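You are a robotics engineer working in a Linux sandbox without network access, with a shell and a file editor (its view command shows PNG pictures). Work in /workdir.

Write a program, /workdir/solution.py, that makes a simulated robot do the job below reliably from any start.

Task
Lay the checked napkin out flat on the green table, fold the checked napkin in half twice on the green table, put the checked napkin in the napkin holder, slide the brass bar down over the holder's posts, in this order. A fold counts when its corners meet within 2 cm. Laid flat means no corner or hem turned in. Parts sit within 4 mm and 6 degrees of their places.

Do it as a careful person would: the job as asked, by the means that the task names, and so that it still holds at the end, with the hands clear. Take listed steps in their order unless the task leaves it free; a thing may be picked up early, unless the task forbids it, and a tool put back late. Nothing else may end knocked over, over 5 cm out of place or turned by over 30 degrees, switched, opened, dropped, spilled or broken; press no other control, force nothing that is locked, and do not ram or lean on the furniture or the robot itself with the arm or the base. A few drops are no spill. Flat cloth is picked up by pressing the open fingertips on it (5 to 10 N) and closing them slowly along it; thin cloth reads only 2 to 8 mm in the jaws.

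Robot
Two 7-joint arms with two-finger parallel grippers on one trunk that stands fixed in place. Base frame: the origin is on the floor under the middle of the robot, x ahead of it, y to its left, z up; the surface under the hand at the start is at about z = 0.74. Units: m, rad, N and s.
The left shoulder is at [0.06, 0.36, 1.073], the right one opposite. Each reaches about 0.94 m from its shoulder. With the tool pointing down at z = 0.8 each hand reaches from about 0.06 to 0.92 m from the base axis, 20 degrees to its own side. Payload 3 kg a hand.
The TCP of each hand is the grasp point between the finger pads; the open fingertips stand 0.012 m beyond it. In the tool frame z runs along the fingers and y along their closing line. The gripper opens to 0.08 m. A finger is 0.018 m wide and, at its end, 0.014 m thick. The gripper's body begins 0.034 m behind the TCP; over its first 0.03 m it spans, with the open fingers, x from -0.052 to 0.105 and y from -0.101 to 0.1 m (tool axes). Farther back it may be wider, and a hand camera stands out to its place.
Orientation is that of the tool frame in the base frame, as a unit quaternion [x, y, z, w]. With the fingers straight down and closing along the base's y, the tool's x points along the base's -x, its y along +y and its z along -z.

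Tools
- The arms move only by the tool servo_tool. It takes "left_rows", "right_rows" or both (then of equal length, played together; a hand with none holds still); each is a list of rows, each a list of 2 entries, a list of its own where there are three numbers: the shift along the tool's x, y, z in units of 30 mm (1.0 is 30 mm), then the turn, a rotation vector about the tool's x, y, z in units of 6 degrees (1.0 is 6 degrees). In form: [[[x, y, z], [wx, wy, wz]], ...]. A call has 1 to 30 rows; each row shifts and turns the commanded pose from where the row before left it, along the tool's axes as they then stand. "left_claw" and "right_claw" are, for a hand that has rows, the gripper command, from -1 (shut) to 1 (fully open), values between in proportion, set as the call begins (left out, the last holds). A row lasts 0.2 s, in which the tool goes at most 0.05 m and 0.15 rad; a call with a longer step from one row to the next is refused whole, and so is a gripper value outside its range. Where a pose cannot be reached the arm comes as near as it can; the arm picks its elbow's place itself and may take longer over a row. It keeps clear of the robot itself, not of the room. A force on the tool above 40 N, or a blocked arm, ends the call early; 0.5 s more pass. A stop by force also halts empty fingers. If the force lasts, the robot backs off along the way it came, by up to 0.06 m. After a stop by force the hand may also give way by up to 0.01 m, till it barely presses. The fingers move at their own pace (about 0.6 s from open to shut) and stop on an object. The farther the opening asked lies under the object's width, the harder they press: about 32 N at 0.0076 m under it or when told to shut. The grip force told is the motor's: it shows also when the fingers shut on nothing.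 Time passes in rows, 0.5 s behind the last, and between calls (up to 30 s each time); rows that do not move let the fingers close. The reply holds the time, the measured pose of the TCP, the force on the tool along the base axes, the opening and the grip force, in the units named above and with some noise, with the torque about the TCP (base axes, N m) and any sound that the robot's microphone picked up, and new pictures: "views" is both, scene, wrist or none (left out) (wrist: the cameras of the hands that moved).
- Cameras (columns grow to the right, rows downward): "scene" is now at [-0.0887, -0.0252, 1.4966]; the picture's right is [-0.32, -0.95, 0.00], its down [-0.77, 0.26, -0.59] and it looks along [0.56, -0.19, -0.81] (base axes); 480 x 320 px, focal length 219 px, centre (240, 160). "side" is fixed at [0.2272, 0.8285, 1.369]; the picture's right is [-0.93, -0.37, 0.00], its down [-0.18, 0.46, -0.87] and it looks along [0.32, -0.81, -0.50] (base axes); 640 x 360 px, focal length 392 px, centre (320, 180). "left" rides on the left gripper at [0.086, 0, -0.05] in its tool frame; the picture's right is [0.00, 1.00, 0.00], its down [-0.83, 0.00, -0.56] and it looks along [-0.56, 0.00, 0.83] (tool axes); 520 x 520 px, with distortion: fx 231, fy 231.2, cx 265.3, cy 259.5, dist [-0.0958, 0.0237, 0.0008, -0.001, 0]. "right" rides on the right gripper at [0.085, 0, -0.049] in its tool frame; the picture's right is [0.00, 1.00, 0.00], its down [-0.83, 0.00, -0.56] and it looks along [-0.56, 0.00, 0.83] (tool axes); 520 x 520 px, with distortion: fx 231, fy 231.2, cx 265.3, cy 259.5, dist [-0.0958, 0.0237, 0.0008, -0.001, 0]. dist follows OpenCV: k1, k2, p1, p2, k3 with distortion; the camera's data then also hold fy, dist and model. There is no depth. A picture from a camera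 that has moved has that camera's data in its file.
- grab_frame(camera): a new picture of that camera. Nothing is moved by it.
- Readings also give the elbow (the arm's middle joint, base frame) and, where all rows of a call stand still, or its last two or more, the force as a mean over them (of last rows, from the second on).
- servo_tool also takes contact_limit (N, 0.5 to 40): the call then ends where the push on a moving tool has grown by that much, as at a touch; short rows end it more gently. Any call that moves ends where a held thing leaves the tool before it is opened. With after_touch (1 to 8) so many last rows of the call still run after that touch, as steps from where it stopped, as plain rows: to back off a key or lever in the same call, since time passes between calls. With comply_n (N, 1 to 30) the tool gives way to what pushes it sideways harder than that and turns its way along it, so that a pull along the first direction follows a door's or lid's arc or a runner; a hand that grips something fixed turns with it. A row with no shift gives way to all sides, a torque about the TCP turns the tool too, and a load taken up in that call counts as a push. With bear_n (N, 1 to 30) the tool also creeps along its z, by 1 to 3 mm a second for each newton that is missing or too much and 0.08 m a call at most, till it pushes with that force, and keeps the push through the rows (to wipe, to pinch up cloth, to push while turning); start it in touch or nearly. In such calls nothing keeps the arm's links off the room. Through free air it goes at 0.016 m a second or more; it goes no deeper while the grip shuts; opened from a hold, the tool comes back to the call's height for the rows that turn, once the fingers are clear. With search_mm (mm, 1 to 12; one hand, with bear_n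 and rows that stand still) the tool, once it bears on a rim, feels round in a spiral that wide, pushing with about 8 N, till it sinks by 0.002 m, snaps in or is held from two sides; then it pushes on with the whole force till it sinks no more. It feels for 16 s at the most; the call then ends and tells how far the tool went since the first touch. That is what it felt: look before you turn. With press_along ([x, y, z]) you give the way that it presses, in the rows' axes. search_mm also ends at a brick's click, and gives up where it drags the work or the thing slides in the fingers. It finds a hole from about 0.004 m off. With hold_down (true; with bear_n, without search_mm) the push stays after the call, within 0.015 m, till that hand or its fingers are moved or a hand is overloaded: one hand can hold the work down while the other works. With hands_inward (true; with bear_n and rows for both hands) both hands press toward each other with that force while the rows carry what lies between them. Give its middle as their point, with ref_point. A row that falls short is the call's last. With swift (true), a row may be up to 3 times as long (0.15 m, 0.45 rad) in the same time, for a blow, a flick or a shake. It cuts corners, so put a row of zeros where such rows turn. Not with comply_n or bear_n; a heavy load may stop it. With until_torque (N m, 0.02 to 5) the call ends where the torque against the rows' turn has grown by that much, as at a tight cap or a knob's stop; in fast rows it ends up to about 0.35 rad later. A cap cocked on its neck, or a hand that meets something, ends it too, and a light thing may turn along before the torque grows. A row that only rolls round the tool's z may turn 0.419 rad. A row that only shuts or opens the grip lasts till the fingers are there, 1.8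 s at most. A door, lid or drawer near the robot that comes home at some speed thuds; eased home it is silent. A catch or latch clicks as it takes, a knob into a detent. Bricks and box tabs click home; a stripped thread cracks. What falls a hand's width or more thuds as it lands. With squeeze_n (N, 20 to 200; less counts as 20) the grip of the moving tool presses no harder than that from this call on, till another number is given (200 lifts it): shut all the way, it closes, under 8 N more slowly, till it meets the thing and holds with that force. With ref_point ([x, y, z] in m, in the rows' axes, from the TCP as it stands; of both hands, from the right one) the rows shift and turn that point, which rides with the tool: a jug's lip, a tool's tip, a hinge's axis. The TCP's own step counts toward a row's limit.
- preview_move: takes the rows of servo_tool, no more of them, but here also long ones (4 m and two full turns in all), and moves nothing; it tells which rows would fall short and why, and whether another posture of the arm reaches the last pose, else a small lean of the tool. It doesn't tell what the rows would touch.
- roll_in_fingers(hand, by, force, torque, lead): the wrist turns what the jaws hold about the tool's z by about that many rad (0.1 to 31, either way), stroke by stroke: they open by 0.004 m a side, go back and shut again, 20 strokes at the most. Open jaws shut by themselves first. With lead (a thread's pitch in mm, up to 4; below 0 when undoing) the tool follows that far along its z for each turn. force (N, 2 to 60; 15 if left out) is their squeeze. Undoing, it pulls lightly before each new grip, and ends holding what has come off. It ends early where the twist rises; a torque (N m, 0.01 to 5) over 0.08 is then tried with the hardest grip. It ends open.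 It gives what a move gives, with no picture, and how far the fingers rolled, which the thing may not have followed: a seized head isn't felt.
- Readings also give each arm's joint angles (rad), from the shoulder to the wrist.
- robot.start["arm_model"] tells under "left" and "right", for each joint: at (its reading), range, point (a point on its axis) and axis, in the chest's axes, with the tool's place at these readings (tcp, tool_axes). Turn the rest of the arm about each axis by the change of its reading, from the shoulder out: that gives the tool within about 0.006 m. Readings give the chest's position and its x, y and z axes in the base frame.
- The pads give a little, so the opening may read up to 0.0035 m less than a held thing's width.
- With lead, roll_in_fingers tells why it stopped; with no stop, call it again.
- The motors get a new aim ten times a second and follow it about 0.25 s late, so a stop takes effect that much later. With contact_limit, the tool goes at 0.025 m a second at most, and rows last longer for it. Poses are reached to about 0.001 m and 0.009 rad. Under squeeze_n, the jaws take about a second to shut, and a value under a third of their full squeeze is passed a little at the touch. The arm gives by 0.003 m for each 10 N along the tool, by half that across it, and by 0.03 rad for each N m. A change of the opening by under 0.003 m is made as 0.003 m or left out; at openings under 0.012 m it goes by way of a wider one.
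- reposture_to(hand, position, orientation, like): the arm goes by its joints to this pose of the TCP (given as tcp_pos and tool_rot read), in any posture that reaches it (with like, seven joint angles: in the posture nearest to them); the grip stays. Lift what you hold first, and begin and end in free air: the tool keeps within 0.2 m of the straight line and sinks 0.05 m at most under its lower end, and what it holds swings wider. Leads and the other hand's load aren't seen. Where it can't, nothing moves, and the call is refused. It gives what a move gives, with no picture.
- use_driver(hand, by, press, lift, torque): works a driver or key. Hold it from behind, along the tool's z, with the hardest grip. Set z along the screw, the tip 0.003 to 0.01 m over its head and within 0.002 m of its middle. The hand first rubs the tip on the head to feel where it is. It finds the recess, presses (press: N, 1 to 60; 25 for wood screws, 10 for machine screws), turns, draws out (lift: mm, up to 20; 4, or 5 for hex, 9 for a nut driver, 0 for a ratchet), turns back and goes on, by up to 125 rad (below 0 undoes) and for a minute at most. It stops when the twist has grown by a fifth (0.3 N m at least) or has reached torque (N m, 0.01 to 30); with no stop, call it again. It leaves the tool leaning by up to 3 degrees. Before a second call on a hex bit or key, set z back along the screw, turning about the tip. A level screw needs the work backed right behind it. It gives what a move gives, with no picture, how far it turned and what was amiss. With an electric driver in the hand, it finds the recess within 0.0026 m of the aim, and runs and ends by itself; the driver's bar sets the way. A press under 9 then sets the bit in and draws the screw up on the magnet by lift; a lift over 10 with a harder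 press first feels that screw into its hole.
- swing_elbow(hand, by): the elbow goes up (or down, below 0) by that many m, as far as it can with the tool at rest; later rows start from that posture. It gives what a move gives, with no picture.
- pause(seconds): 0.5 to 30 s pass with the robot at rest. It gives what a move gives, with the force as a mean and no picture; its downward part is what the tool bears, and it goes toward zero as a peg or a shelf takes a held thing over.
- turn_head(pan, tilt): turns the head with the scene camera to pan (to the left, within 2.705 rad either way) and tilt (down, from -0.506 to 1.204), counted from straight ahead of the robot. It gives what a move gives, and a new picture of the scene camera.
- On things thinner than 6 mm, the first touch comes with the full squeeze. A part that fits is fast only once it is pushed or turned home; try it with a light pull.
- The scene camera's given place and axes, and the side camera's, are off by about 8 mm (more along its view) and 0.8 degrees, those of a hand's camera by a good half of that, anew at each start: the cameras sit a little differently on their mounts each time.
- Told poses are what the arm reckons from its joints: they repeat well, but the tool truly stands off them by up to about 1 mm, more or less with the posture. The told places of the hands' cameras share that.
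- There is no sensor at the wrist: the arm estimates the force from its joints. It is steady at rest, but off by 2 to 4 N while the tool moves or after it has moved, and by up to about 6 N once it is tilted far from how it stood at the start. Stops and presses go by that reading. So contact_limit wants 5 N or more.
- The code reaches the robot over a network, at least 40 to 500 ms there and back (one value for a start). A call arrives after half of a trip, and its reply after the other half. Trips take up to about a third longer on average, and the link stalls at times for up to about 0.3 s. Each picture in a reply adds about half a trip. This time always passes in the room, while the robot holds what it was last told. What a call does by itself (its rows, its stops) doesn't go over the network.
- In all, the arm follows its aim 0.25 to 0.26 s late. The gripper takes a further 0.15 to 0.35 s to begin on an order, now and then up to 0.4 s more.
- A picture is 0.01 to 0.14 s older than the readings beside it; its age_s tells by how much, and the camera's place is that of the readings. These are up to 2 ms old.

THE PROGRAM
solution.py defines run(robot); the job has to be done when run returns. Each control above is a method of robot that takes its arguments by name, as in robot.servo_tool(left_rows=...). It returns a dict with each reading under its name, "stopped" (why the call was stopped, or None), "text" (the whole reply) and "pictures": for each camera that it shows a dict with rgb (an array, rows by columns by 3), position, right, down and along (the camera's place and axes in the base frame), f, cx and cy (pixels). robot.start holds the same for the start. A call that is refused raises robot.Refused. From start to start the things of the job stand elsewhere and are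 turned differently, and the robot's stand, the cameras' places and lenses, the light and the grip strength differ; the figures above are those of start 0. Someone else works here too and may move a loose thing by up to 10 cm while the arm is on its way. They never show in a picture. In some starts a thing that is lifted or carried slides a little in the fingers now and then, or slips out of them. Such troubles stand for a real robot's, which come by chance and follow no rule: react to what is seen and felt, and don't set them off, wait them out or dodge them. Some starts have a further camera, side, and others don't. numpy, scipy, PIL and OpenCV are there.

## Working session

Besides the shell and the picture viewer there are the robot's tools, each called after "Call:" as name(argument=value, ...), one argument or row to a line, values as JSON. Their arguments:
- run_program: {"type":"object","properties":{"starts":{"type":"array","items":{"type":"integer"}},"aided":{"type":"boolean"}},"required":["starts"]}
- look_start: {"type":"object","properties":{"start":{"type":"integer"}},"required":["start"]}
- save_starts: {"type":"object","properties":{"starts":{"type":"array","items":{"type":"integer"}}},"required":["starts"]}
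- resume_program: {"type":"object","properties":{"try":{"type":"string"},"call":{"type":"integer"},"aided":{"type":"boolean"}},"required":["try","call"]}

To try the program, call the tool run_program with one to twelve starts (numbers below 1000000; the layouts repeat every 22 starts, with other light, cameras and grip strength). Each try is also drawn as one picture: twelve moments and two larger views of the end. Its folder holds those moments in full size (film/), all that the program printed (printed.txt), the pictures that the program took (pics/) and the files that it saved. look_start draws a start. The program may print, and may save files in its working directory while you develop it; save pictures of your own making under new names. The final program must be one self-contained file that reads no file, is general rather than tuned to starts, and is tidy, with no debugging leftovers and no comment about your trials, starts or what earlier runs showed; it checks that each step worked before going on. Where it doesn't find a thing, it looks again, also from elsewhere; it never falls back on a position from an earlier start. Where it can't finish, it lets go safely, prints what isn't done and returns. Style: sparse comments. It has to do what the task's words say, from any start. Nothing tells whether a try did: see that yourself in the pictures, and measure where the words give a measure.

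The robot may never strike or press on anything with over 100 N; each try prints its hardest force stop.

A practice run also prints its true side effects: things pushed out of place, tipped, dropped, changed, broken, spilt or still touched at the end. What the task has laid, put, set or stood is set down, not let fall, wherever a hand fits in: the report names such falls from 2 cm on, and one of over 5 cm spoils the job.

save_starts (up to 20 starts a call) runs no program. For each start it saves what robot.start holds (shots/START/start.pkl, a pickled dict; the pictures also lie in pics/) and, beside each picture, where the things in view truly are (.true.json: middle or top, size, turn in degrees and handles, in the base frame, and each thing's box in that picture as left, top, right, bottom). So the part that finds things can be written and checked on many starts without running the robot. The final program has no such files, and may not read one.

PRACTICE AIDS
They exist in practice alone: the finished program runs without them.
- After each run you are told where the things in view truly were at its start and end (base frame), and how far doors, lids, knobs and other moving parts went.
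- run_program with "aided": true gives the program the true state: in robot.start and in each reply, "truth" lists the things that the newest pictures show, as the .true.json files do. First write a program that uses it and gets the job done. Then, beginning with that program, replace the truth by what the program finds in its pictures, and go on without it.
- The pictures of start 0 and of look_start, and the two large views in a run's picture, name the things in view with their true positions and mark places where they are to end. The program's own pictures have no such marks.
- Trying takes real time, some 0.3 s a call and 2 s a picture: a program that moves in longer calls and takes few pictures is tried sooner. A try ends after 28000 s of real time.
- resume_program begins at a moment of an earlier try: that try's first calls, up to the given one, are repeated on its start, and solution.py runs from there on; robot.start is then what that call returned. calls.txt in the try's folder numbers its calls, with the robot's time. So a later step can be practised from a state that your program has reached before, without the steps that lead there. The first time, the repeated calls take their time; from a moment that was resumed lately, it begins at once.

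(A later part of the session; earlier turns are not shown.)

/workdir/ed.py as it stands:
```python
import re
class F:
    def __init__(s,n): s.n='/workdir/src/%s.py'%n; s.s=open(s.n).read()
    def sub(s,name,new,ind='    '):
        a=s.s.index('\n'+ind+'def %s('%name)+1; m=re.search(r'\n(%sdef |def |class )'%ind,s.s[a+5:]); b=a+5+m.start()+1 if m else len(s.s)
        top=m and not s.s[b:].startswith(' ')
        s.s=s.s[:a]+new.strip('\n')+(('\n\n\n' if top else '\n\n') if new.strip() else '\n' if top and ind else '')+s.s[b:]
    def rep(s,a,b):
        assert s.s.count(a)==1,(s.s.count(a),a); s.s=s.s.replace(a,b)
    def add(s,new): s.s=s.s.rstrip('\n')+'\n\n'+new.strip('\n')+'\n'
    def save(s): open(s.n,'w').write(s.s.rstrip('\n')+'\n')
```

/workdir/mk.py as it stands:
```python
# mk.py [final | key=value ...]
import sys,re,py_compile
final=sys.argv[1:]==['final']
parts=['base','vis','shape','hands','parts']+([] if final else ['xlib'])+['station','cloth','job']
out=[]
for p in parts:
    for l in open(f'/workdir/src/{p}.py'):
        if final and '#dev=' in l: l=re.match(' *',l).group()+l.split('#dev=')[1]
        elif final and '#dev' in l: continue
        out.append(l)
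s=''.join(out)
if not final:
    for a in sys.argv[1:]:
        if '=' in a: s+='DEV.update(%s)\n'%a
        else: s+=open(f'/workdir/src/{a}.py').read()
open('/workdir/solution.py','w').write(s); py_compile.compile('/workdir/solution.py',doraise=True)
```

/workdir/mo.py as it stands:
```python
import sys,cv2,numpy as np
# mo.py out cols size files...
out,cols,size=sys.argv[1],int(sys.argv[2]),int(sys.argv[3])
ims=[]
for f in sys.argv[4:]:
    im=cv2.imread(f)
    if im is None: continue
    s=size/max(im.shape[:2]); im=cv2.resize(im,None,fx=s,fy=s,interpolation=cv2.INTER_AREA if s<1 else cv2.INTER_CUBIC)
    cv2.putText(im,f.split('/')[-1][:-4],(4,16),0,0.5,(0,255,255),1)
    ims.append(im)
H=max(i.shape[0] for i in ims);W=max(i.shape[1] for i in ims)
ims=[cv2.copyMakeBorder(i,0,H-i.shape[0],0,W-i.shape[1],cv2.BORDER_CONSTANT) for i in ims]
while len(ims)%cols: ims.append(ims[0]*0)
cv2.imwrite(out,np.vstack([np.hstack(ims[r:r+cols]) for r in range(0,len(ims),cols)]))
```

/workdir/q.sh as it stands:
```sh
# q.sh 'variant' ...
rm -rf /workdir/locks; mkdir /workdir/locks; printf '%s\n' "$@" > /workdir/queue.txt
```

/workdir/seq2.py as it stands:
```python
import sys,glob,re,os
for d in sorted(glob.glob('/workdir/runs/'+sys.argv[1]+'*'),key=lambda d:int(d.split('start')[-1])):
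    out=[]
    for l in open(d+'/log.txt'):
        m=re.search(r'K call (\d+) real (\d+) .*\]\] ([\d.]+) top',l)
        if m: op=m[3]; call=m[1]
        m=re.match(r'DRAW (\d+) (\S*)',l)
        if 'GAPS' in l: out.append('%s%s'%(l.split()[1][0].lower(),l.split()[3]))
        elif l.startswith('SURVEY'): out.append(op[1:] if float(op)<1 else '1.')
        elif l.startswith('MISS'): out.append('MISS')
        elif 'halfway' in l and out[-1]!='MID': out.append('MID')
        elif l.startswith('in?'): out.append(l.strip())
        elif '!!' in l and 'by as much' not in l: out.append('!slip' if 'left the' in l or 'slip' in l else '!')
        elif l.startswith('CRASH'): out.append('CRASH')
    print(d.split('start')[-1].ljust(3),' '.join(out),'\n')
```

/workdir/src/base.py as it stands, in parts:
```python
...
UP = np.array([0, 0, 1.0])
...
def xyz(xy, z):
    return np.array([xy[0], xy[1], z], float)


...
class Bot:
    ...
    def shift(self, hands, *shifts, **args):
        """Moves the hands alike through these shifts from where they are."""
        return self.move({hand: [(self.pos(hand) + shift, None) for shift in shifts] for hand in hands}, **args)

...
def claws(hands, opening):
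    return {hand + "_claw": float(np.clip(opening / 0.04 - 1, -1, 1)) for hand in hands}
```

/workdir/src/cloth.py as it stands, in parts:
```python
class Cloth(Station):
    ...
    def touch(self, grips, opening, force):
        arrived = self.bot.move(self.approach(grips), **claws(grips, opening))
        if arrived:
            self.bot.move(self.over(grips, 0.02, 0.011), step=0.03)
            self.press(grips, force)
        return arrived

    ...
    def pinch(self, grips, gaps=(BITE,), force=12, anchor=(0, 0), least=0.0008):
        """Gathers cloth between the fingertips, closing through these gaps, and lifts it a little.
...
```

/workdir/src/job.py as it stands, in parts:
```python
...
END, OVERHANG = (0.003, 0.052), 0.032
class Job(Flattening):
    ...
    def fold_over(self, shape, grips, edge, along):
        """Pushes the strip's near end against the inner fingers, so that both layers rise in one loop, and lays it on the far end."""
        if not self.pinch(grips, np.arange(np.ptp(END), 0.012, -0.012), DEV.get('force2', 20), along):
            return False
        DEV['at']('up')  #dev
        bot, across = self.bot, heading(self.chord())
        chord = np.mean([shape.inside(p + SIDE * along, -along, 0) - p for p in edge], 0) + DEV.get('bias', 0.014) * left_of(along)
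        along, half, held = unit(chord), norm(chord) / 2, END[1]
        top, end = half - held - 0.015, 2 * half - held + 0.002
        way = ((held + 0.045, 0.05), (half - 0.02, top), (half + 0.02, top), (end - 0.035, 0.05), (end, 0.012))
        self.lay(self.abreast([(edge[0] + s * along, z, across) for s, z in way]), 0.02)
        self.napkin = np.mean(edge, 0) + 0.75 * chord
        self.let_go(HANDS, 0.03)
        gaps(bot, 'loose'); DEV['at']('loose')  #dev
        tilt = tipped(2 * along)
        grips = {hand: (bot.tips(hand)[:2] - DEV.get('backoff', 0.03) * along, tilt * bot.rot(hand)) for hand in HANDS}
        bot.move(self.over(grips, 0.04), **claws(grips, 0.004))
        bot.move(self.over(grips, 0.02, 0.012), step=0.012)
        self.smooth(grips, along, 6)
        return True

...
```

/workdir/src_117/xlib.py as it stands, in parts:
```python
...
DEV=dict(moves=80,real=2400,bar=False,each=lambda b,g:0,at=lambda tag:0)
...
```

Call:
resume_program(
  try="118_start10",
  call=238,
  aided=true,
)

```text
start 10: the program ran to its end; ended at 508 s after 51 calls; force stops 0; side effects: none; picture: runs/125_start10/film.png
truly, at the start (base frame, m): checked napkin middle [0.623, -0.721, 0.76], its own corners [[0.719, -0.656, 0.741], [0.673, -0.779, 0.757], [0.659, -0.769, 0.754], [0.512, -0.626, 0.741]], 28% lying open; green table top [0.646, -0.3, 0.74], turned -90.0 degrees; napkin holder top [0.492, -0.02, 0.756], turned -90.0 degrees; brass bar middle [0.316, 0.005, 0.757], turned -76.0 degrees; napkin holder middle [0.492, -0.02, 0.784], turned -90.0 degrees; slim maple board middle [0.455, -0.02, 0.745], turned -90.0 degrees
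truly, at the end (base frame, m): checked napkin middle [0.749, -0.198, 0.744], its own corners [[0.763, -0.075, 0.743], [0.719, -0.117, 0.755], [0.684, -0.292, 0.742], [0.762, -0.077, 0.742]], 28% lying open; green table top [0.646, -0.3, 0.74], turned -90.0 degrees; napkin holder top [0.505, -0.012, 0.756], turned -84.0 degrees; brass bar middle [0.316, 0.005, 0.757], turned -76.0 degrees; napkin holder middle [0.505, -0.012, 0.784], turned -84.0 degrees
```

Call:
resume_program(
  try="118_start10",
  call=238,
  aided=true,
)

```text
start 10: the program ran to its end; ended at 506 s after 47 calls; force stops 0; side effects: none; picture: runs/126_start10/film.png
truly, at the start (base frame, m): checked napkin middle [0.623, -0.721, 0.76], its own corners [[0.719, -0.656, 0.741], [0.673, -0.779, 0.757], [0.659, -0.769, 0.754], [0.512, -0.626, 0.741]], 28% lying open; green table top [0.646, -0.3, 0.74], turned -90.0 degrees; napkin holder top [0.492, -0.02, 0.756], turned -90.0 degrees; brass bar middle [0.316, 0.005, 0.757], turned -76.0 degrees; napkin holder middle [0.492, -0.02, 0.784], turned -90.0 degrees; slim maple board middle [0.455, -0.02, 0.745], turned -90.0 degrees
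truly, at the end (base frame, m): checked napkin middle [0.751, -0.197, 0.745], its own corners [[0.759, -0.073, 0.744], [0.719, -0.117, 0.753], [0.705, -0.304, 0.742], [0.759, -0.075, 0.742]], 28% lying open; green table top [0.646, -0.3, 0.74], turned -90.0 degrees; napkin holder top [0.505, -0.012, 0.756], turned -84.0 degrees; brass bar middle [0.316, 0.005, 0.757], turned -76.0 degrees; napkin holder middle [0.505, -0.012, 0.784], turned -84.0 degrees
```

```bash
cd /workdir; for r in 124 125 126; do grep -h "VARIANT\|AT \|touch\|shut\|lift\|CRASH\|Error\|!!\|GAPS\|folded\|smooth " runs/${r}_start10/log.txt | cut -c1-200; done
```

```text
=== VARIANT f2(j,END,20,3)
folded? 0.1757 0.3426 fill 0.968
   GAPS FOLDED max 5 21[-5, -2, 0] 30[-3, -2, -1] top 0.757 at [0.569, -0.42]
   smooth 0.77
touch1 [1.] [0.] t447 | r [ 0.567 -0.418  0.754] Fz8.8 g0.0798 0.1
folded? 0.1770 0.3431 fill 0.961
   GAPS FOLDED max 6 21[-2, 6, 0] 30[-2, 3, -1] top 0.755 at [0.69, -0.242]
   smooth 0.74
   AT s [337, 39, 2] [4, 23, 2] [1, 17, 2] [335, 36, 1] tips [314, 589, 256] g 0.0798 0.0798
touch5 [ 10. -22.] [0. 0.] t471 | l [ 0.546 -0.291  0.756] Fz18.5 g0.0489 0.1 | r [ 0.624 -0.389  0.755] Fz20.8 g0.0486 0.1
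touch1 [ 13. -24.] [0. 1.] t473 | l [ 0.549 -0.29   0.756] Fz17.2 g0.0366 0.0 | r [ 0.628 -0.387  0.755] Fz20.8 g0.0363 0.0
touch1 [ 15. -30.] [ 0. -1.] t476 | l [ 0.555 -0.287  0.756] Fz18.3 g0.024 0.0 | r [ 0.634 -0.383  0.755] Fz19.2 g0.0246 0.1
touch1 [ 16. -32.] [-0. -1.] t478 | l [ 0.559 -0.284  0.756] Fz19.3 g0.0141 5.1 | r [ 0.638 -0.379  0.755] Fz19.5 g0.0126 3.3
shut t482 | l [ 0.564 -0.281  0.756] Fz17.6 g0.003 14.6 | r [ 0.642 -0.377  0.755] Fz19.4 g0.0093 33.0
lift t484 | l [ 0.58  -0.265  0.772] Fz-1.1 g0.003 14.5 | r [ 0.657 -0.362  0.777] Fz0.6 g0.003 32.6
   AT up [332, 41, 2] [69, 17, 27] [69, 16, 16] [330, 38, 1] tips [70, -1, 20] g 0.003 0.003
   GAPS loose max 31 10[-7, 6, 21] 20[-28, 13, 19] 21[-21, 6, -2] 30[-3, 2, 0] 31[4, -5, -21] 32[25, -11, -19] top 0.762 at [0.756, -0.186]
   AT loose [337, 39, 1] [329, 34, 22] [308, 30, 20] [334, 38, 1] tips [290, 12, 67] g 0.03 0.03
touch3 [ 28. -27.] [0. 1.] t500 | l [ 0.723 -0.139  0.758] Fz5.2 g0.0042 0.1 | r [ 0.8   -0.235  0.756] Fz5.6 g0.0042 0.0
folded? 0.1735 0.1828 fill 0.958
   GAPS FOLDED max 13 10[5, 4, 12] 20[-7, 9, 4] 21[-12, 5, -8] 30[-5, 1, 0] 31[-10, -3, -12] 32[2, -8, -4] top 0.755 at [0.755, -0.186]
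   AT end [336, 40, 1] [340, 36, 13] [328, 32, 5] [331, 40, 1] tips [313, 590, 258] g 0.0795 0.0798
=== VARIANT f2(j,(.008,.055),20,3,.036)
folded? 0.1756 0.3427 fill 0.967
   GAPS FOLDED max 5 21[-5, -2, 0] 30[-3, -2, -1] top 0.757 at [0.569, -0.42]
   smooth 0.78
touch2 [0.] [0.] t448 | r [ 0.566 -0.418  0.754] Fz9.1 g0.0798 0.0
folded? 0.1767 0.3429 fill 0.961
   GAPS FOLDED max 6 21[-2, 6, 0] 30[-1, 3, -1] top 0.755 at [0.69, -0.241]
   smooth 0.75
   AT s [336, 38, 2] [4, 25, 2] [1, 19, 2] [335, 35, 1] tips [319, 587, 256] g 0.0798 0.0798
touch5 [ 1. -1.] [0. 0.] t472 | l [ 0.55  -0.288  0.756] Fz18.6 g0.0468 0.1 | r [ 0.627 -0.386  0.756] Fz19.7 g0.0471 0.2
touch1 [ 1. -2.] [0. 0.] t475 | l [ 0.554 -0.287  0.756] Fz18.0 g0.0342 1.1 | r [ 0.632 -0.384  0.756] Fz18.2 g0.0345 2.2
touch2 [ 1. -5.] [0. 0.] t478 | l [ 0.56  -0.283  0.756] Fz19.3 g0.0228 0.0 | r [ 0.636 -0.38   0.756] Fz20.4 g0.0234 2.4
shut t480 | l [ 0.566 -0.279  0.756] Fz17.4 g0.0021 32.4 | r [ 0.644 -0.375  0.756] Fz20.0 g0.0069 8.1
lift t481 | l [ 0.583 -0.262  0.771] Fz-0.4 g0.0021 33.4 | r [ 0.659 -0.361  0.777] Fz0.6 g0.0018 33.3
   AT up [330, 40, 2] [53, 22, 11] [2, 7, 2] [329, 37, 1] tips [74, 0, 20] g 0.0021 0.0018
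   GAPS loose max 64 10[-63, 10, 8] 30[-1, 2, -1] 31[62, -8, -9] top 0.772 at [0.747, -0.199]
   AT loose [332, 39, 2] [268, 37, 10] [136, -76, 2] [331, 37, 1] tips [287, 13, 67] g 0.03 0.03
touch2 [ 39. -34.] [1. 0.] t496 | l [ 0.715 -0.143  0.758] Fz5.1 g0.0039 0.1 | r [ 0.792 -0.241  0.756] Fz7.2 g0.0039 0.2
folded? 0.1871 0.2062 fill 0.822
   GAPS FOLDED max 61 10[-59, 14, 12] 30[-2, 1, -1] 31[57, -13, -13] top 0.772 at [0.749, -0.198]
   AT end [331, 42, 3] [270, 35, 15] [136, -82, 2] [329, 41, 2] tips [316, 589, 257] g 0.0798 0.0801
=== VARIANT f2(j,(.008,.055),14,0,.036)
folded? 0.1756 0.3427 fill 0.967
   GAPS FOLDED max 5 21[-5, -2, 0] 30[-3, -2, -1] top 0.757 at [0.569, -0.42]
   smooth 0.78
touch2 [0.] [0.] t448 | r [ 0.566 -0.418  0.754] Fz9.1 g0.0798 0.0
folded? 0.1767 0.3429 fill 0.961
   GAPS FOLDED max 6 21[-2, 6, 0] 30[-1, 3, -1] top 0.755 at [0.69, -0.241]
   smooth 0.75
   AT s [336, 38, 2] [4, 25, 2] [1, 19, 2] [335, 35, 1] tips [319, 587, 256] g 0.0798 0.0798
touch4 [1. 4.] [0. 0.] t470 | l [ 0.55  -0.288  0.756] Fz12.0 g0.0468 0.1 | r [ 0.626 -0.387  0.756] Fz13.3 g0.0468 0.3
touch0 [2. 2.] [] t472 | l [ 0.552 -0.286  0.756] Fz11.2 g0.0348 0.1 | r [ 0.631 -0.384  0.756] Fz10.6 g0.0351 1.2
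touch0 [ 1. -3.] [] t474 | l [ 0.558 -0.282  0.756] Fz11.5 g0.0222 0.8 | r [ 0.636 -0.38   0.756] Fz10.1 g0.0228 0.1
shut t476 | l [ 0.566 -0.276  0.756] Fz9.9 g0.0021 11.3 | r [ 0.643 -0.374  0.756] Fz10.7 g0.0039 3.8
lift t477 | l [ 0.582 -0.262  0.778] Fz0.3 g0.0021 11.0 | r [ 0.658 -0.361  0.781] Fz1.0 g0.0018 33.0
   AT up [333, 38, 2] [63, 25, 11] [0, 6, 2] [332, 36, 1] tips [73, 0, 26] g 0.0021 0.0018
   GAPS loose max 63 10[-62, 8, 3] 30[-1, 2, -2] 31[61, -6, -5] top 0.772 at [0.749, -0.2]
   AT loose [333, 38, 3] [270, 38, 6] [140, -92, 1] [332, 36, 1] tips [288, 13, 66] g 0.0303 0.03
touch2 [ 38. -34.] [ 0. -1.] t493 | l [ 0.716 -0.142  0.758] Fz4.8 g0.0045 0.0 | r [ 0.792 -0.24   0.756] Fz6.7 g0.0039 0.2
folded? 0.1884 0.2035 fill 0.829
   GAPS FOLDED max 59 10[-57, 18, 9] 30[-1, 2, -2] 31[56, -16, -11] top 0.774 at [0.751, -0.197]
   AT end [329, 46, 4] [270, 35, 13] [145, -104, 2] [328, 44, 2] tips [321, 587, 257] g 0.0801 0.0801
```

```bash
cd /workdir && for r in $(ls runs | awk -F_ '$1>=96 && $1<=117'); do l=$(grep -h "VARIANT" runs/$r/log.txt 2>/dev/null| cut -c1-150); [ -n "$l" ] && echo "$r $l" && grep -h "AT up\|GAPS FOLDED\|AT lift" runs/$r/log.txt | tail -2 | cut -c1-150; done 2>/dev/null | head -70; for s in 0 3 4 5 6 7 8 9 10; do echo "== $s"; grep -h -A3 "touch.* g0.04[89].*g0.04[89]" runs/118_start$s/log.txt | grep "touch\|shut\|lift" | cut -c1-130;  grep -h "GAPS loose" runs/118_start$s/log.txt | cut -c1-130; done
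```

```text
096_start2 === VARIANT br(j,-1)
097_start2 === VARIANT j.bring=lambda j=j: br(j,-1,up=()); stow(j,210)
   GAPS FOLDED max 15 10[2, 9, 0] 20[2, 15, 8] 21[0, 6, 8] 30[-3, 5, 10] 31[-5, -4, 10] 32[-5, -10, 2] top 0.754 at [0.699, -0.356]
   GAPS FOLDED max 14 10[-3, 9, 0] 20[-5, 13, 8] 21[-2, 4, 8] 30[-5, 2, 10] 31[-2, -7, 10] 32[1, -11, 2] top 0.754 at [0.705, -0.02]
098_start2 === VARIANT br(j,-1,COMB)
099_start2 === VARIANT br(j,1,COMB)
100_start2 === VARIANT br(j,-1,LEAN,hang=25)
101_start2 === VARIANT br(j,-1,LOW)
102_start2 === VARIANT j.fold_strip() and stow(j,210)
   GAPS FOLDED max 106 10[-11, 106, 27] 20[82, -22, -3] 30[81, -22, 8] 32[-1, -1, 11] top 0.777 at [0.698, -0.247]
   GAPS FOLDED max 107 10[-107, -10, 17] 20[21, 84, -8] 30[23, 82, 3] 32[2, -1, 11] top 0.777 at [0.693, -0.023]
103_start2 === VARIANT pl(j)
   AT up [6, 2, 1] [65, 16, 27] [325, 26, 12] [330, 24, 1] tips [65, -1, 30] g 0.0021 top 0.787 max 324
104_start2 === VARIANT pl(j,(.012,.068),14)
   AT up [65, 17, 4] [85, 23, 23] [321, 33, 12] [327, 29, 1] tips [86, 0, 28] g 0.0028 top 0.783 max 262
105_start2 === VARIANT pl(j,force=20,pics=0)
   AT up [65, 22, 21] [65, 20, 51] [325, 28, 12] [330, 25, 1] tips [66, 0, 23] g 0.0021 top 0.791 max 266
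106_start2 === VARIANT pl(j,(.004,.05),20,pics=0)
   AT up [66, 20, 20] [66, 20, 25] [326, 28, 12] [331, 25, 1] tips [67, 0, 25] g 0.0024 top 0.781 max 265
107_start2 === VARIANT pl(j,(.011,.05),20,pics=0)
   AT up [10, 22, 1] [14, 19, 2] [319, 32, 13] [330, 25, 1] tips [30, 0, 59] g 0.0385 top 0.762 max 320
108_start2 === VARIANT pl(j,(-.004,.047),10,inset=.01,pics=0)
   AT up [6, -8, 5] [57, 6, 6] [324, 17, 12] [330, 14, 1] tips [65, 0, 30] g 0.0018 top 0.787 max 325
109_start2 === VARIANT j.napkin=np.array([.626,-.297]); j.fold_strip() and stow(j,210)
   GAPS FOLDED max 13 10[-3, 7, 7] 20[4, 13, -5] 21[7, 6, -12] 30[10, 8, -2] 31[13, 2, -9] 32[6, -5, 3] top 0.762 at [0.693, -0.019]
   GAPS FOLDED max 13 10[-6, 5, 5] 20[-4, 13, -7] 21[2, 8, -12] 30[4, 13, -4] 31[10, 8, -9] 32[8, 0, 3] top 0.761 at [0.694, -0.02]
110_start2 === VARIANT sp(j,1,-1)
111_start2 === VARIANT sp(j,1,-1)
112_start2 === VARIANT sp(j,1,-1)
113_start2 === VARIANT sp(j,1,-1)
114_start2 === VARIANT sp(j,1,-1)
115_start2 === VARIANT sp(j,1,-1,1,-1)
116_start2 === VARIANT sp(j,1,-1,1,-1)
117_start2 === VARIANT sp(j,1,-1,1,-1)
== 0
== 3
touch4 [  9. -22.] t338 | l [ 0.481 -0.333  0.757] Fz19.2 g0.049 0.1 | r [ 0.549 -0.437  0.756] Fz18.7 g0.0487 0.1
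shut t348 | l [ 0.498 -0.325  0.757] Fz14.7 g0.0065 10.4 | r [ 0.567 -0.426  0.756] Fz18.0 g0.0102 23.0
lift t350 | l [ 0.517 -0.309  0.775] Fz-1.4 g0.0022 26.3 | r [ 0.584 -0.414  0.779] Fz-1.3 g0.0031 4.3
   GAPS loose max 36 10[-3, 3, -5] 20[-31, 18, 16] 21[-28, 15, 21] 30[-13, 10, 17] 31[-10, 7, 22] 32[18, -8, 1] top 0.763 at [0.70
== 4
touch3 [ 16. -18.] t292 | l [ 0.445 -0.348  0.756] Fz17.1 g0.0487 0.0 | r [ 0.515 -0.462  0.755] Fz17.5 g0.0485 0.0
   GAPS loose max 28 10[17, -21, -18] 20[17, -23, -18] 21[0, -1, 0] 30[19, -10, 2] 31[2, 11, 20] 32[2, 13, 20] top 0.762 at [0.677
== 5
touch4 [  2. -19.] t389 | l [ 0.452 -0.345  0.756] Fz18.3 g0.0489 0.0 | r [ 0.512 -0.462  0.755] Fz19.2 g0.0489 0.1
shut t395 | l [ 0.47  -0.338  0.756] Fz16.7 g0.0048 6.6 | r [ 0.532 -0.454  0.755] Fz19.6 g0.0078 15.7
lift t397 | l [ 0.489 -0.324  0.773] Fz-1.8 g0.0048 7.0 | r [ 0.55  -0.442  0.777] Fz0.0 g0.0027 33.8
   GAPS loose max 70 10[9, 13, 4] 20[-61, 21, 5] 21[-69, 8, 1] 30[-4, 6, 0] 31[-12, -7, -4] 32[57, -15, -5] top 0.766 at [0.675, -
== 6
touch4 [ 25. -19.] t1001 | l [ 0.515 -0.313  0.755] Fz17.2 g0.0484 0.0 | r [ 0.586 -0.415  0.755] Fz19.6 g0.0487 0.1
shut t1009 | l [ 0.532 -0.303  0.756] Fz15.1 g0.0081 12.8 | r [ 0.605 -0.405  0.755] Fz16.2 g0.0073 13.6
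lift t1010 | l [ 0.549 -0.288  0.774] Fz0.9 g0.0048 5.8 | r [ 0.621 -0.391  0.778] Fz-1.6 g0.0042 6.5
   GAPS loose max 32 10[-10, 11, -6] 20[-29, 14, 17] 21[-19, 3, 23] 30[-25, 7, 18] 31[-15, -3, 24] 32[4, -6, 1] top 0.765 at [0.72
== 7
touch5 [3. 2.] t516 | l [ 0.485 -0.33   0.756] Fz18.6 g0.0489 0.1 | r [ 0.553 -0.439  0.756] Fz18.6 g0.0492 0.3
shut t525 | l [ 0.502 -0.321  0.756] Fz15.7 g0.009 19.5 | r [ 0.573 -0.429  0.756] Fz16.5 g0.0021 12.0
lift t527 | l [ 0.52  -0.307  0.774] Fz-0.8 g0.0024 33.2 | r [ 0.589 -0.416  0.778] Fz0.8 g0.0021 11.4
   GAPS loose max 69 21[52, -43, -15] 31[58, -38, -19] 32[6, 4, -4] top 0.779 at [0.695, -0.265]
== 8
touch6 [26. -0.] t1149 | l [ 0.516 -0.311  0.755] Fz18.4 g0.049 0.2 | r [ 0.592 -0.413  0.756] Fz19.6 g0.049 0.1
shut t1158 | l [ 0.531 -0.302  0.756] Fz18.2 g0.013 23.4 | r [ 0.609 -0.402  0.756] Fz18.6 g0.0085 14.5
lift t1160 | l [ 0.549 -0.285  0.771] Fz-1.0 g0.0126 22.9 | r [ 0.625 -0.388  0.776] Fz-1.7 g0.0019 24.7
   GAPS loose max 66 20[-66, 2, 10] 30[-6, -2, 1] 32[60, -4, -9] top 0.767 at [0.722, -0.225]
== 9
touch4 [10. -0.] t912 | l [ 0.458 -0.354  0.756] Fz18.1 g0.0489 0.1 | r [ 0.517 -0.455  0.755] Fz18.4 g0.0489 0.1
shut t919 | l [ 0.477 -0.345  0.756] Fz16.0 g0.0027 9.7 | r [ 0.537 -0.445  0.755] Fz20.0 g0.0032 27.8
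lift t920 | l [ 0.494 -0.331  0.773] Fz-2.1 g0.0022 8.6 | r [ 0.553 -0.433  0.777] Fz-0.6 g0.002 27.5
   GAPS loose max 17 21[3, -1, 1] 31[-14, 2, 12] 32[-17, 3, 11] top 0.771 at [0.679, -0.287]
== 10
touch4 [ 12. -20.] t471 | l [ 0.517 -0.312  0.755] Fz18.3 g0.0489 0.1 | r [ 0.589 -0.413  0.755] Fz19.8 g0.0486 0.0
shut t480 | l [ 0.534 -0.301  0.756] Fz17.2 g0.0036 11.1 | r [ 0.607 -0.402  0.755] Fz14.8 g0.0096 27.7
lift t482 | l [ 0.551 -0.287  0.774] Fz-0.6 g0.0033 10.9 | r [ 0.624 -0.389  0.779] Fz-1.4 g0.0039 9.5
   GAPS loose max 117 10[-40, 29, 13] 21[-73, 92, -10] 30[-1, 2, -2] 31[39, -27, -15] top 0.781 at [0.73, -0.225]
```

```bash
cd /workdir && python3 - <<'EOF'
from ed import F
f=F('job')
f.rep('''        if not self.pinch(grips, np.arange(np.ptp(END), 0.012, -0.012), DEV''','''        if DEV.get('bare', .016) and self.touch(grips, np.ptp(END), 12):
            slide = DEV.get('bare', .016)
            self.bot.shift(grips, *np.outer((0.3, 0.7, 1, 1), xyz(along, 0)) * slide / 2, **claws(grips, np.ptp(END) - slide))
            DEV['at']('slid')  #dev
            self.bot.shift(grips, 0.025 * UP, step=0.012)
            DEV['at']('bared')  #dev
        if not self.pinch(grips, np.arange(np.ptp(END), 0.012, -0.012), DEV''')
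f.save()
EOF
python3 mk.py x2 x3 guard && sh q.sh 'f2(j,(.008,.055),18,3,.036)'
```

```text
(no output)
```

Call:
resume_program(
  try="118_start10",
  call=238,
  aided=true,
)

```text
start 10: the program ran to its end; ended at 526 s after 65 calls; force stops 0; side effects: none; picture: runs/127_start10/film.png
truly, at the start (base frame, m): checked napkin middle [0.623, -0.721, 0.76], its own corners [[0.719, -0.656, 0.741], [0.673, -0.779, 0.757], [0.659, -0.769, 0.754], [0.512, -0.626, 0.741]], 28% lying open; green table top [0.646, -0.3, 0.74], turned -90.0 degrees; napkin holder top [0.492, -0.02, 0.756], turned -90.0 degrees; brass bar middle [0.316, 0.005, 0.757], turned -76.0 degrees; napkin holder middle [0.492, -0.02, 0.784], turned -90.0 degrees; slim maple board middle [0.455, -0.02, 0.745], turned -90.0 degrees
truly, at the end (base frame, m): checked napkin middle [0.757, -0.191, 0.743], its own corners [[0.759, -0.076, 0.742], [0.769, -0.076, 0.752], [0.715, -0.221, 0.745], [0.76, -0.077, 0.741]], 27% lying open; green table top [0.646, -0.3, 0.74], turned -90.0 degrees; napkin holder top [0.505, -0.012, 0.756], turned -84.0 degrees; brass bar middle [0.316, 0.005, 0.757], turned -76.0 degrees; napkin holder middle [0.505, -0.012, 0.784], turned -84.0 degrees
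```

```bash
cd /workdir; for r in 127; do grep -h "VARIANT\|AT \|touch\|shut\|lift\|CRASH\|Error\|!!\|GAPS\|folded\|smooth " runs/${r}_start10/log.txt | tail -n +8 | cut -c1-200; done; ls runs/127_start10; python3 mo.py v/a.png 3 360 runs/127_start10/s0*.png
```

```text
   smooth 0.74
   AT s [337, 39, 2] [4, 23, 2] [1, 17, 2] [335, 37, 1] tips [314, 590, 257] g 0.0798 0.0798
touch4 [5. 2.] [1. 0.] t469 | l [ 0.549 -0.288  0.756] Fz10.6 g0.0468 0.1 | r [ 0.627 -0.386  0.756] Fz11.1 g0.0468 0.1
   AT slid [334, 40, 2] [16, 21, 1] [12, 15, 0] [332, 38, 1] tips [38, -2, 5] g 0.0309 0.0306
   AT bared [334, 40, 2] [5, 21, 3] [7, 17, 2] [332, 38, 1] tips [40, 0, 22] g 0.0309 0.0303
touch4 [ 11. -22.] [0. 0.] t482 | l [ 0.55  -0.288  0.755] Fz15.3 g0.0468 0.0 | r [ 0.628 -0.386  0.755] Fz16.8 g0.0471 0.0
touch2 [  9. -26.] [-2.  0.] t487 | l [ 0.553 -0.286  0.756] Fz18.0 g0.0342 0.1 | r [ 0.631 -0.385  0.755] Fz18.4 g0.0351 0.1
touch2 [  8. -36.] [0. 0.] t491 | l [ 0.557 -0.284  0.756] Fz18.0 g0.0228 0.1 | r [ 0.637 -0.38   0.755] Fz16.6 g0.0216 0.2
shut t495 | l [ 0.565 -0.279  0.756] Fz18.6 g0.0126 32.9 | r [ 0.645 -0.374  0.755] Fz16.5 g0.0045 6.7
lift t497 | l [ 0.581 -0.263  0.771] Fz-0.1 g0.0126 33.3 | r [ 0.66  -0.361  0.777] Fz-0.9 g0.0027 33.2
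   AT up [330, 41, 2] [64, 21, 14] [30, 4, 1] [331, 39, 1] tips [73, 0, 20] g 0.0126 0.0027
   GAPS loose max 110 10[-54, 16, 0] 21[-72, 83, 4] 30[0, 2, -3] 31[54, -14, -3] top 0.768 at [0.756, -0.194]
   AT loose [331, 41, 4] [275, 32, 4] [193, -41, 8] [331, 39, 1] tips [288, 12, 66] g 0.0297 0.03
touch1 [ 25. -34.] [0. 0.] t512 | l [ 0.716 -0.144  0.758] Fz4.8 g0.0033 0.2 | r [ 0.794 -0.241  0.756] Fz6.1 g0.0039 0.4
folded? 0.1737 0.1813 fill 0.956
   GAPS FOLDED max 10 10[9, 5, 10] 30[0, 1, -1] 31[-8, -4, -11] top 0.763 at [0.757, -0.191]
   smooth -0.26
   AT end [327, 46, 2] [335, 40, 12] [204, -43, 5] [327, 44, 1] tips [315, 591, 256] g 0.0801 0.0801
calls.txt
d00_folded.png
d01_folded.png
d02_end.png
d03_folded.png
film
film.png
k00_folded.pkl
k01_folded.pkl
k02_up.pkl
k03_folded.pkl
log.txt
pics
printed.txt
s00_s.png
s01_slid.png
s02_bared.png
s03_up.png
s04_loose.png
s05_end.png
solution.py
```

View /workdir/v/a.png

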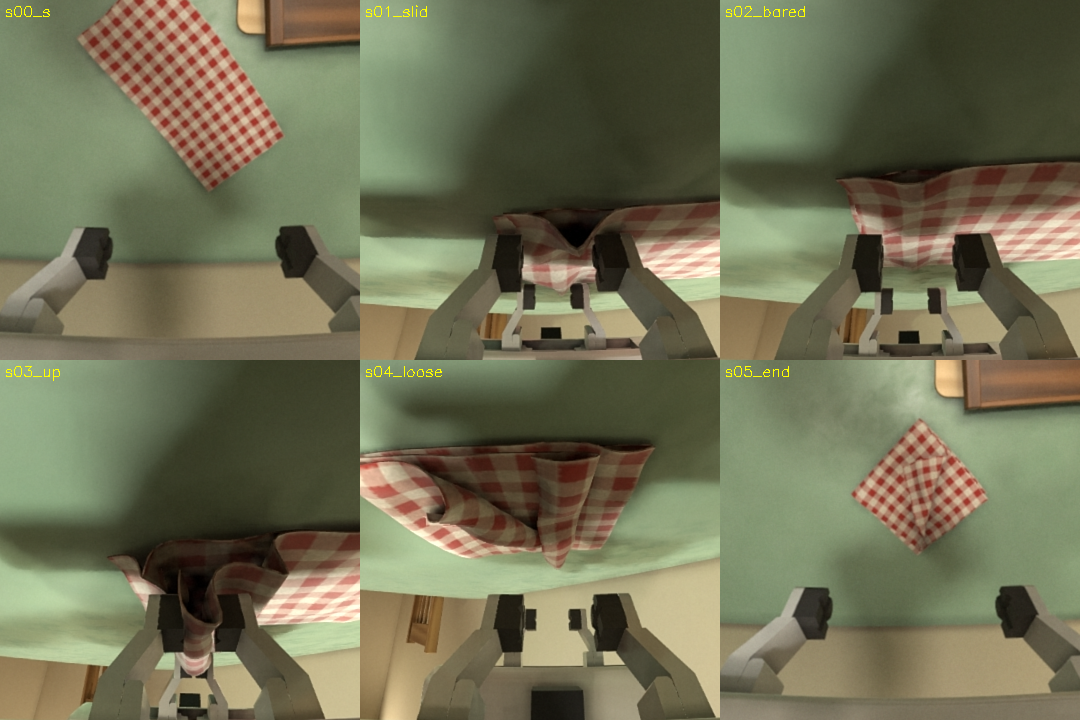

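```bash
cd /workdir && ls runs/127_start10/pics | tail -12; python3 - <<'EOF'
import cv2,glob,numpy as np
ims=[]
for f in ['runs/127_start10/s01_slid.png','runs/127_start10/s03_up.png','runs/124_start10/s01_up.png','runs/125_start10/s01_up.png','runs/127_start10/s04_loose.png','runs/124_start10/s02_loose.png']:
    im=cv2.imread(f)
    im=im[150:330,90:300] if 'loose' not in f else im[40:220,110:320]
    ims.append(cv2.resize((255*(im/255)**.7).astype(np.uint8),None,fx=2.3,fy=2.3,interpolation=cv2.INTER_CUBIC))
cv2.imwrite('v/a.png',np.vstack([np.hstack(ims[:3]),np.hstack(ims[3:])]))
EOF
```

```text
328_left.json
328_left.png
329_left.json
329_left.png
333_right.json
333_right.png
334_left.json
334_left.png
347_right.json
347_right.png
348_right.json
348_right.png
```

View /workdir/v/a.png

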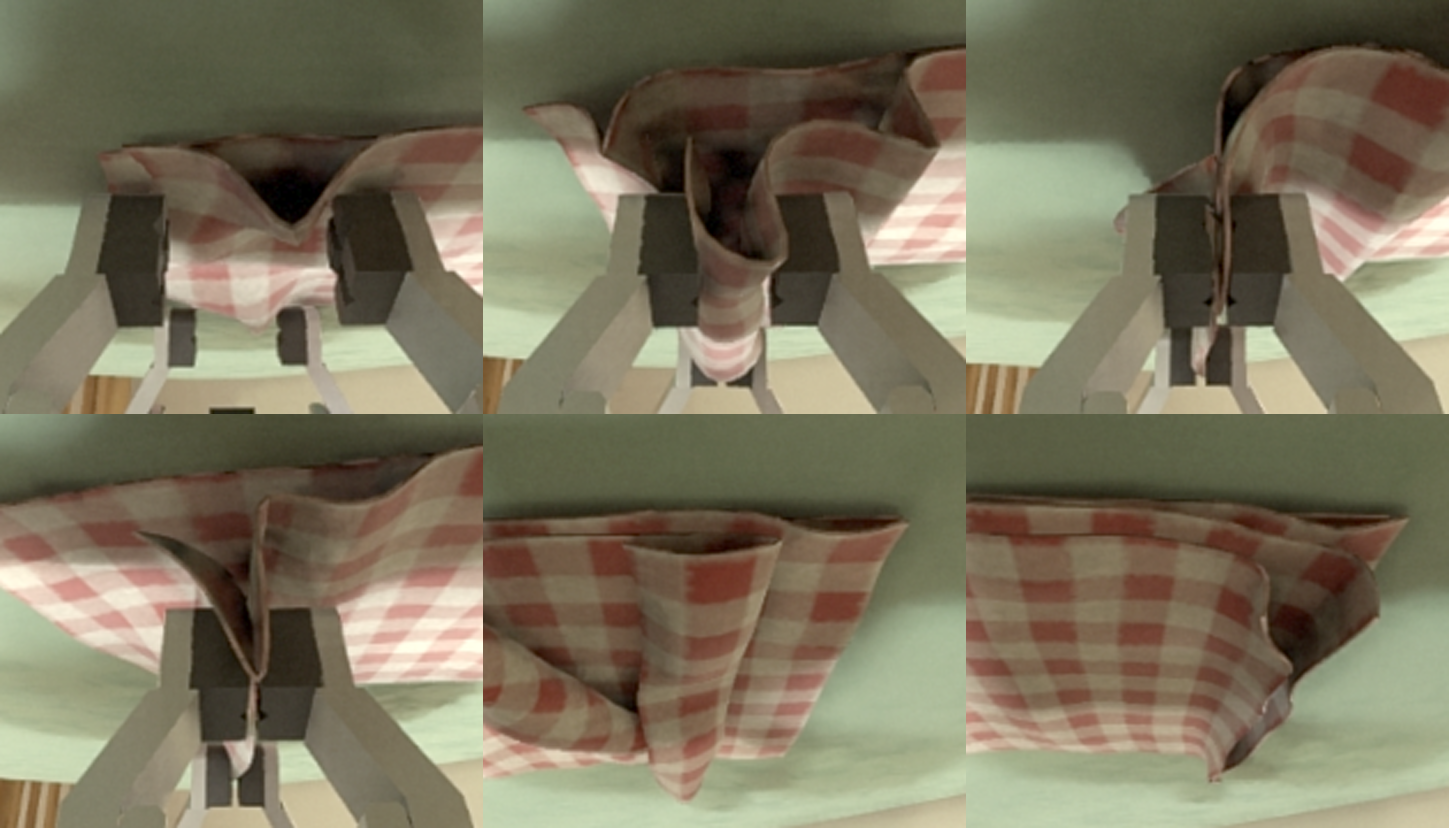

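```bash
cd /workdir && python3 seq2.py 118 | cut -c1-700; for s in 0 1 9; do echo == $s; grep -h "flat?\|counts\|halfway\|PREVIEW" runs/118_start$s/log.txt | grep -v PREVIEW | cut -c1-170; done
```

```text
0   .22 .52 ! ! ! ! .5 .6 .64 .77 .6 .69 .64 .82 .83 .74 ! .75 .62 .8 .76 !slip MISS .72 .61 .85 .87 .66 .8 .75 .64 .89 .96 .75 .98 ! ! ! ! .98 MISS .88 .69 .9 .96 .73 .91 .96 .76 .9 .96 !slip MISS .88 .85 .68 .9 .94 .34 .51 

1   .25 .27 .43 .41 .4 .51 ! .67 .61 .61 .71 .96 .96 .92 .71 .96 .96 .75 .98 .98 .76 .98 .98 .77 .94 .98 .76 .9 .96 .71 .9 ! .95 .75 ! .9 .96 .4 .38 .39 .72 .73 .96 MID f26 f25 l56 f26 .26 

2   .26 .38 .43 .43 .5 .47 .78 .68 .29 .26 .31 .42 .42 .37 .29 .3 .33 .41 .57 .64 ! ! .8 .65 .83 .85 .69 .87 .88 .71 .9 .9 .73 .9 ! ! .91 .72 .89 .91 

3   .29 .33 .4 .43 .5 .86 .75 .99 MID f11 f10 l36 f19 f19 f19 s33 in? 0.161 0.161 0.090 

4   .26 .3 .41 ! ! ! ! ! ! .63 ! ! ! ! ! ! ! ! ! ! ! ! ! ! ! ! ! ! .75 ! ! ! ! ! ! ! ! ! ! .96 ! ! ! ! ! ! ! ! ! ! .99 MID ! ! ! ! ! ! ! ! ! ! ! ! ! ! ! ! ! ! ! f13 ! ! ! ! ! ! ! ! f12 ! ! ! ! ! ! ! ! ! ! ! ! ! ! ! l28 ! ! ! ! ! ! ! ! ! ! ! ! ! ! f20 ! ! ! ! ! ! ! ! f20 ! ! ! ! ! ! ! ! f22 ! ! ! ! ! ! ! ! ! ! ! ! ! ! ! ! ! ! ! ! ! ! ! ! s13 in? 0.165 0.166 0.088 ! ! ! ! ! ! ! ! ! ! ! ! ! ! ! 

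5   .27 .37 .43 .45 .54 .66 .82 .9 MISS .82 .75 .92 .98 MID f13 f13 l70 f23 f25 f25 s16 in? 0.156 0.164 0.083 

6   .23 .33 .29 .33 .32 ! .35 .42 .47 !slip .45 .51 ! .47 .24 .26 .37 .42 .35 .35 .4 .3 .4 .38 .35 .29 .37 .66 .6 .79 .76 .72 .89 .97 MID f17 f16 l32 f17 f17 f18 s33 in? 0.165 0.172 0.093 

7   .29 .49 .41 .37 .32 .3 .29 .51 .8 .74 .7 .97 MID f9 f9 f10 l69 f62 .29 .24 .35 .41 .39 .43 .34 .23 .29 .37 .29 .29 .37 .62 .76 .96 .96 .75 

8   .27 .43 .36 .35 .33 .32 .27 .28 .32 .31 .39 .4 .35 .34 .39 .4 .64 .7 .87 .92 .85 .74 .84 .9 .62 .67 .67 .6 .67 .67 .52 .62 .69 .81 .83 .78 .98 MID f20 f19 l66 f14 .25 

9   .21 .32 ! ! .3 ! .31 .68 .66 .63 .85 .96 .72 ! .88 .94 .74 .9 .91 .75 ! .78 .77 .93 .95 .78 .93 .97 .75 .92 .96 .75 ! .78 !slip .75 .95 .98 MID f12 f11 ! ! l17 ! f9 .24 .38 .39 .44 ! ! .39 .43 

10  .28 .51 .58 .44 .53 .58 .59 .75 .77 .94 ! .94 .75 .99 MID f5 f5 l117 ! f15 f14 .27 .33 .36 .65 .63 .82 .84 .36 .4 .41 ! ! .46 .46 .54 ! .61 .78 .76 .95 .97 .7 ! .76 .77 

11  .27 MISS .28 .29 .3 .33 ! ! ! ! .4 .38 ! ! ! ! ! .35 ! ! ! ! ! ! ! ! ! ! ! ! ! ! ! ! ! ! .37 ! ! ! ! ! ! ! ! ! ! ! ! ! ! ! ! ! ! .31 ! ! ! ! ! ! ! ! ! ! ! ! ! .31 ! ! ! ! ! ! ! ! ! ! ! ! ! ! ! ! ! ! ! ! ! .64 ! ! ! ! ! ! ! ! ! ! ! ! ! ! ! ! ! ! ! ! .59 ! ! ! ! ! ! ! ! ! ! .73 ! ! ! ! ! ! ! ! ! ! ! !slip ! ! ! ! ! ! ! ! .63 ! ! ! ! ! ! ! ! ! ! ! .84 ! ! ! ! ! ! ! ! ! ! ! .86 ! ! ! ! ! ! ! ! ! ! ! ! ! ! ! ! ! ! .87 ! ! ! ! ! ! ! ! ! ! ! ! ! ! ! ! ! .66 ! ! ! ! ! ! ! ! ! ! .86 ! ! ! ! ! ! ! ! ! ! ! ! .89 ! ! ! ! ! ! ! ! ! ! ! ! ! ! ! ! .68 ! ! ! ! ! ! ! ! ! ! ! ! .9 ! ! ! ! ! ! ! ! ! ! .91 ! ! ! ! ! ! ! ! ! ! ! ! ! ! ! ! ! .63 ! ! ! ! ! ! ! ! .83 ! ! ! ! ! ! ! ! ! ! .88 ! ! ! ! ! ! ! ! ! ! 

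== 0
flat? [0.322 0.307 0.286 0.306] [0.446 0.416] 0.919 [1.729 2.279 6.299 4.853] [True, True, True, True]
flat? [0.32  0.328 0.291 0.314] [0.446 0.439] 0.932 [2.719 2.355 4.633 3.646] [True, True, True, True]
flat? [0.328 0.327 0.307 0.305] [0.443 0.452] 1.000 [2.141 6.187 1.863 4.125] [True, True, True, True]
flat? [0.32  0.338 0.311 0.297] [0.441 0.453] 1.016 [1.789 6.108 2.009 4.379] [True, True, True, True]
flat? [0.318 0.334 0.333 0.308] [0.454 0.46 ] 1.028 [2.252 2.724 5.338 3.189] [True, True, True, True]
flat? [0.285 0.331 0.267 0.33 ] [0.426 0.435] 0.923 [3.114 2.315 1.843 2.906] [True, True, True, True]
flat? [0.322 0.326 0.301 0.308] [0.446 0.443] 0.953 [3.458 2.558 4.511 2.876] [True, True, True, True]
flat? [0.324 0.326 0.308 0.298] [0.442 0.446] 0.995 [2.737 4.983 3.292 3.224] [True, True, True, True]
flat? [0.325 0.323 0.296 0.307] [0.447 0.436] 0.957 [1.459 4.833 2.671 2.588] [True, True, True, True]
flat? [0.322 0.326 0.311 0.298] [0.441 0.448] 0.996 [1.528 1.884 3.55  3.028] [True, True, True, True]
flat? [0.324 0.328 0.297 0.311] [0.447 0.443] 0.953 [3.28  3.795 4.391 3.161] [True, True, True, True]
flat? [0.324 0.323 0.308 0.299] [0.439 0.447] 0.998 [2.599 2.424 2.065 3.331] [True, True, True, True]
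flat? [0.294 0.327 0.278 0.307] [0.423 0.43 ] 0.917 [1.995 5.774 3.229 2.51 ] [True, True, True, True]
flat? [0.318 0.301 0.312 0.312] [0.433 0.446] 0.948 [2.466 3.322 3.714 4.415] [True, True, True, True]
flat? [0.326 0.32  0.306 0.299] [0.439 0.445] 0.980 [1.581 4.594 2.042 4.438] [True, True, True, True]
== 1
flat? [0.313 0.323 0.321 0.321] [0.447 0.457] 1.006 [2.306 0.959 3.715 3.88 ] [True, True, True, True]
flat? [0.314 0.321 0.324 0.324] [0.452 0.456] 1.010 [2.244 0.733 2.108 4.71 ] [True, True, True, True]
flat? [0.273 0.327 0.328 0.331] [0.446 0.443] 0.965 [2.792 1.062 3.57  4.162] [True, True, True, True]
flat? [0.294 0.324 0.324 0.326] [0.452 0.444] 1.003 [2.146 0.63  3.306 1.42 ] [True, True, True, True]
flat? [0.296 0.325 0.322 0.326] [0.45  0.448] 1.005 [1.9   1.159 1.837 0.905] [True, True, True, True]
flat? [0.303 0.333 0.309 0.323] [0.453 0.444] 1.018 [2.028 3.064 2.596 1.451] [True, True, True, True]
flat? [0.306 0.326 0.323 0.328] [0.458 0.45 ] 1.024 [1.953 1.778 1.87  1.204] [True, True, True, True]
flat? [0.303 0.328 0.322 0.325] [0.452 0.451] 1.019 [1.317 1.814 1.808 1.436] [True, True, True, True]
flat? [0.308 0.324 0.324 0.329] [0.457 0.452] 1.024 [1.284 1.458 1.776 1.626] [True, True, True, True]
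flat? [0.297 0.323 0.306 0.331] [0.448 0.442] 0.976 [1.777 3.956 1.656 1.087] [True, True, True, True]
flat? [0.309 0.327 0.323 0.331] [0.459 0.453] 1.025 [2.955 2.65  2.431 1.68 ] [True, True, True, True]
flat? [0.295 0.325 0.253 0.326] [0.451 0.398] 0.940 [1.871 2.864 2.598 0.773] [True, True, True, True]
flat? [0.309 0.325 0.297 0.329] [0.46  0.431] 1.008 [1.375 2.761 2.377 1.373] [True, True, True, True]
flat? [0.272 0.325 0.326 0.318] [0.455 0.421] 0.939 [1.277 1.684 2.116 4.047] [True, True, True, True]
flat? [0.293 0.329 0.324 0.324] [0.458 0.439] 0.998 [0.967 2.594 3.626 5.668] [True, True, True, True]
flat? [0.301 0.317 0.245 0.326] [0.453 0.386] 0.941 [4.038 3.871 2.766 0.79 ] [True, False, True, True]
flat? [0.31  0.33  0.294 0.329] [0.462 0.432] 1.007 [2.052 4.66  2.918 1.33 ] [True, True, True, True]
flat? [0.329 0.327 0.322 0.316] [0.454 0.461] 1.008 [3.017 4.027 4.912 2.387] [True, True, True, True]
   counts [28.236 28.337 28.203 28.194]
   halfway 0.2 count 28.21 len 0.329
   halfway 3.0 count 28.04 len 0.329
== 9
flat? [0.326 0.32  0.305 0.319] [0.456 0.442] 0.997 [4.674 3.464 4.473 1.254] [True, True, True, True]
flat? [0.328 0.327 0.231 0.32 ] [0.458 0.389] 0.914 [3.284 4.497 3.554 2.266] [True, True, True, True]
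flat? [0.327 0.283 0.318 0.322] [0.458 0.425] 0.975 [3.777 3.29  2.914 2.344] [True, True, True, True]
flat? [0.326 0.335 0.228 0.322] [0.46 0.39] 0.942 [2.556 0.78  3.653 2.571] [True, True, True, True]
flat? [0.326 0.316 0.249 0.323] [0.46  0.393] 0.957 [2.057 0.928 2.968 2.487] [True, False, True, True]
flat? [0.322 0.281 0.293 0.326] [0.463 0.396] 0.973 [1.565 0.    2.864 1.151] [True, True, True, True]
flat? [0.322 0.287 0.326 0.327] [0.464 0.428] 0.996 [1.963 4.069 2.734 1.491] [True, True, True, True]
flat? [0.281 0.321 0.319 0.317] [0.46  0.414] 0.972 [1.737 3.894 2.157 2.939] [True, True, True, True]
flat? [0.324 0.323 0.312 0.319] [0.459 0.444] 1.011 [2.501 4.733 1.616 2.516] [True, True, True, True]
flat? [0.321 0.331 0.249 0.325] [0.459 0.405] 0.965 [2.481 3.74  2.635 3.377] [True, True, True, True]
flat? [0.32  0.257 0.334 0.325] [0.46  0.411] 0.996 [2.488 0.825 2.387 3.494] [True, True, True, True]
flat? [0.324 0.309 0.289 0.326] [0.457 0.424] 0.988 [2.57  1.758 2.014 1.977] [True, True, True, True]
flat? [0.322 0.318 0.321 0.326] [0.459 0.45 ] 1.020 [2.596 3.75  1.743 2.49 ] [True, True, True, True]
   counts [28.28  28.096 28.155 28.017]
   halfway -0.1 count 28.15 len 0.332
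   halfway -3.4 count 28.04 len 0.331
```

```bash
cd /workdir && ls runs/118_start1/d*.png | sed 's/.*\///' | tr '\n' ' '; python3 mo.py v/a.png 7 260 $(ls runs/118_start1/d*.png | sed -n '10,37p'); python3 mo.py v/b.png 7 260 $(ls runs/118_start0/d*.png | tail -23 | head -21) $(ls runs/118_start2/d*.png | tail -14)
```

```text
d00_trail.png d01_trail.png d02_trail.png d03_diag-0.6.png d04_fetch-0.3.png d05_near-0.5.png d06_fetch3.6.png d07_fetch1.8.png d08_near1.6.png d09_pull.png d10_pull.png d11_fetch2.3.png d12_far1.3.png d13_pull.png d14_pull.png d15_near2.4.png d16_pull.png d17_pull.png d18_near0.2.png d19_pull.png d20_pull.png d21_near0.1.png d22_drag.png d23_pull.png d24_near0.8.png d25_pull.png d26_pull.png d27_far0.4.png d28_pull.png d29_pull.png d30_near2.4.png d31_pull.png d32_pull.png d33_trail.png d34_fetch-0.3.png d35_far-2.1.png d36_near0.8.png d37_near3.3.png d38_pull.png d39_mid.png d40_FLAT.png d41_folded.png d42_folded.png d43_end.png d44_folded.png d45_end.png 
```

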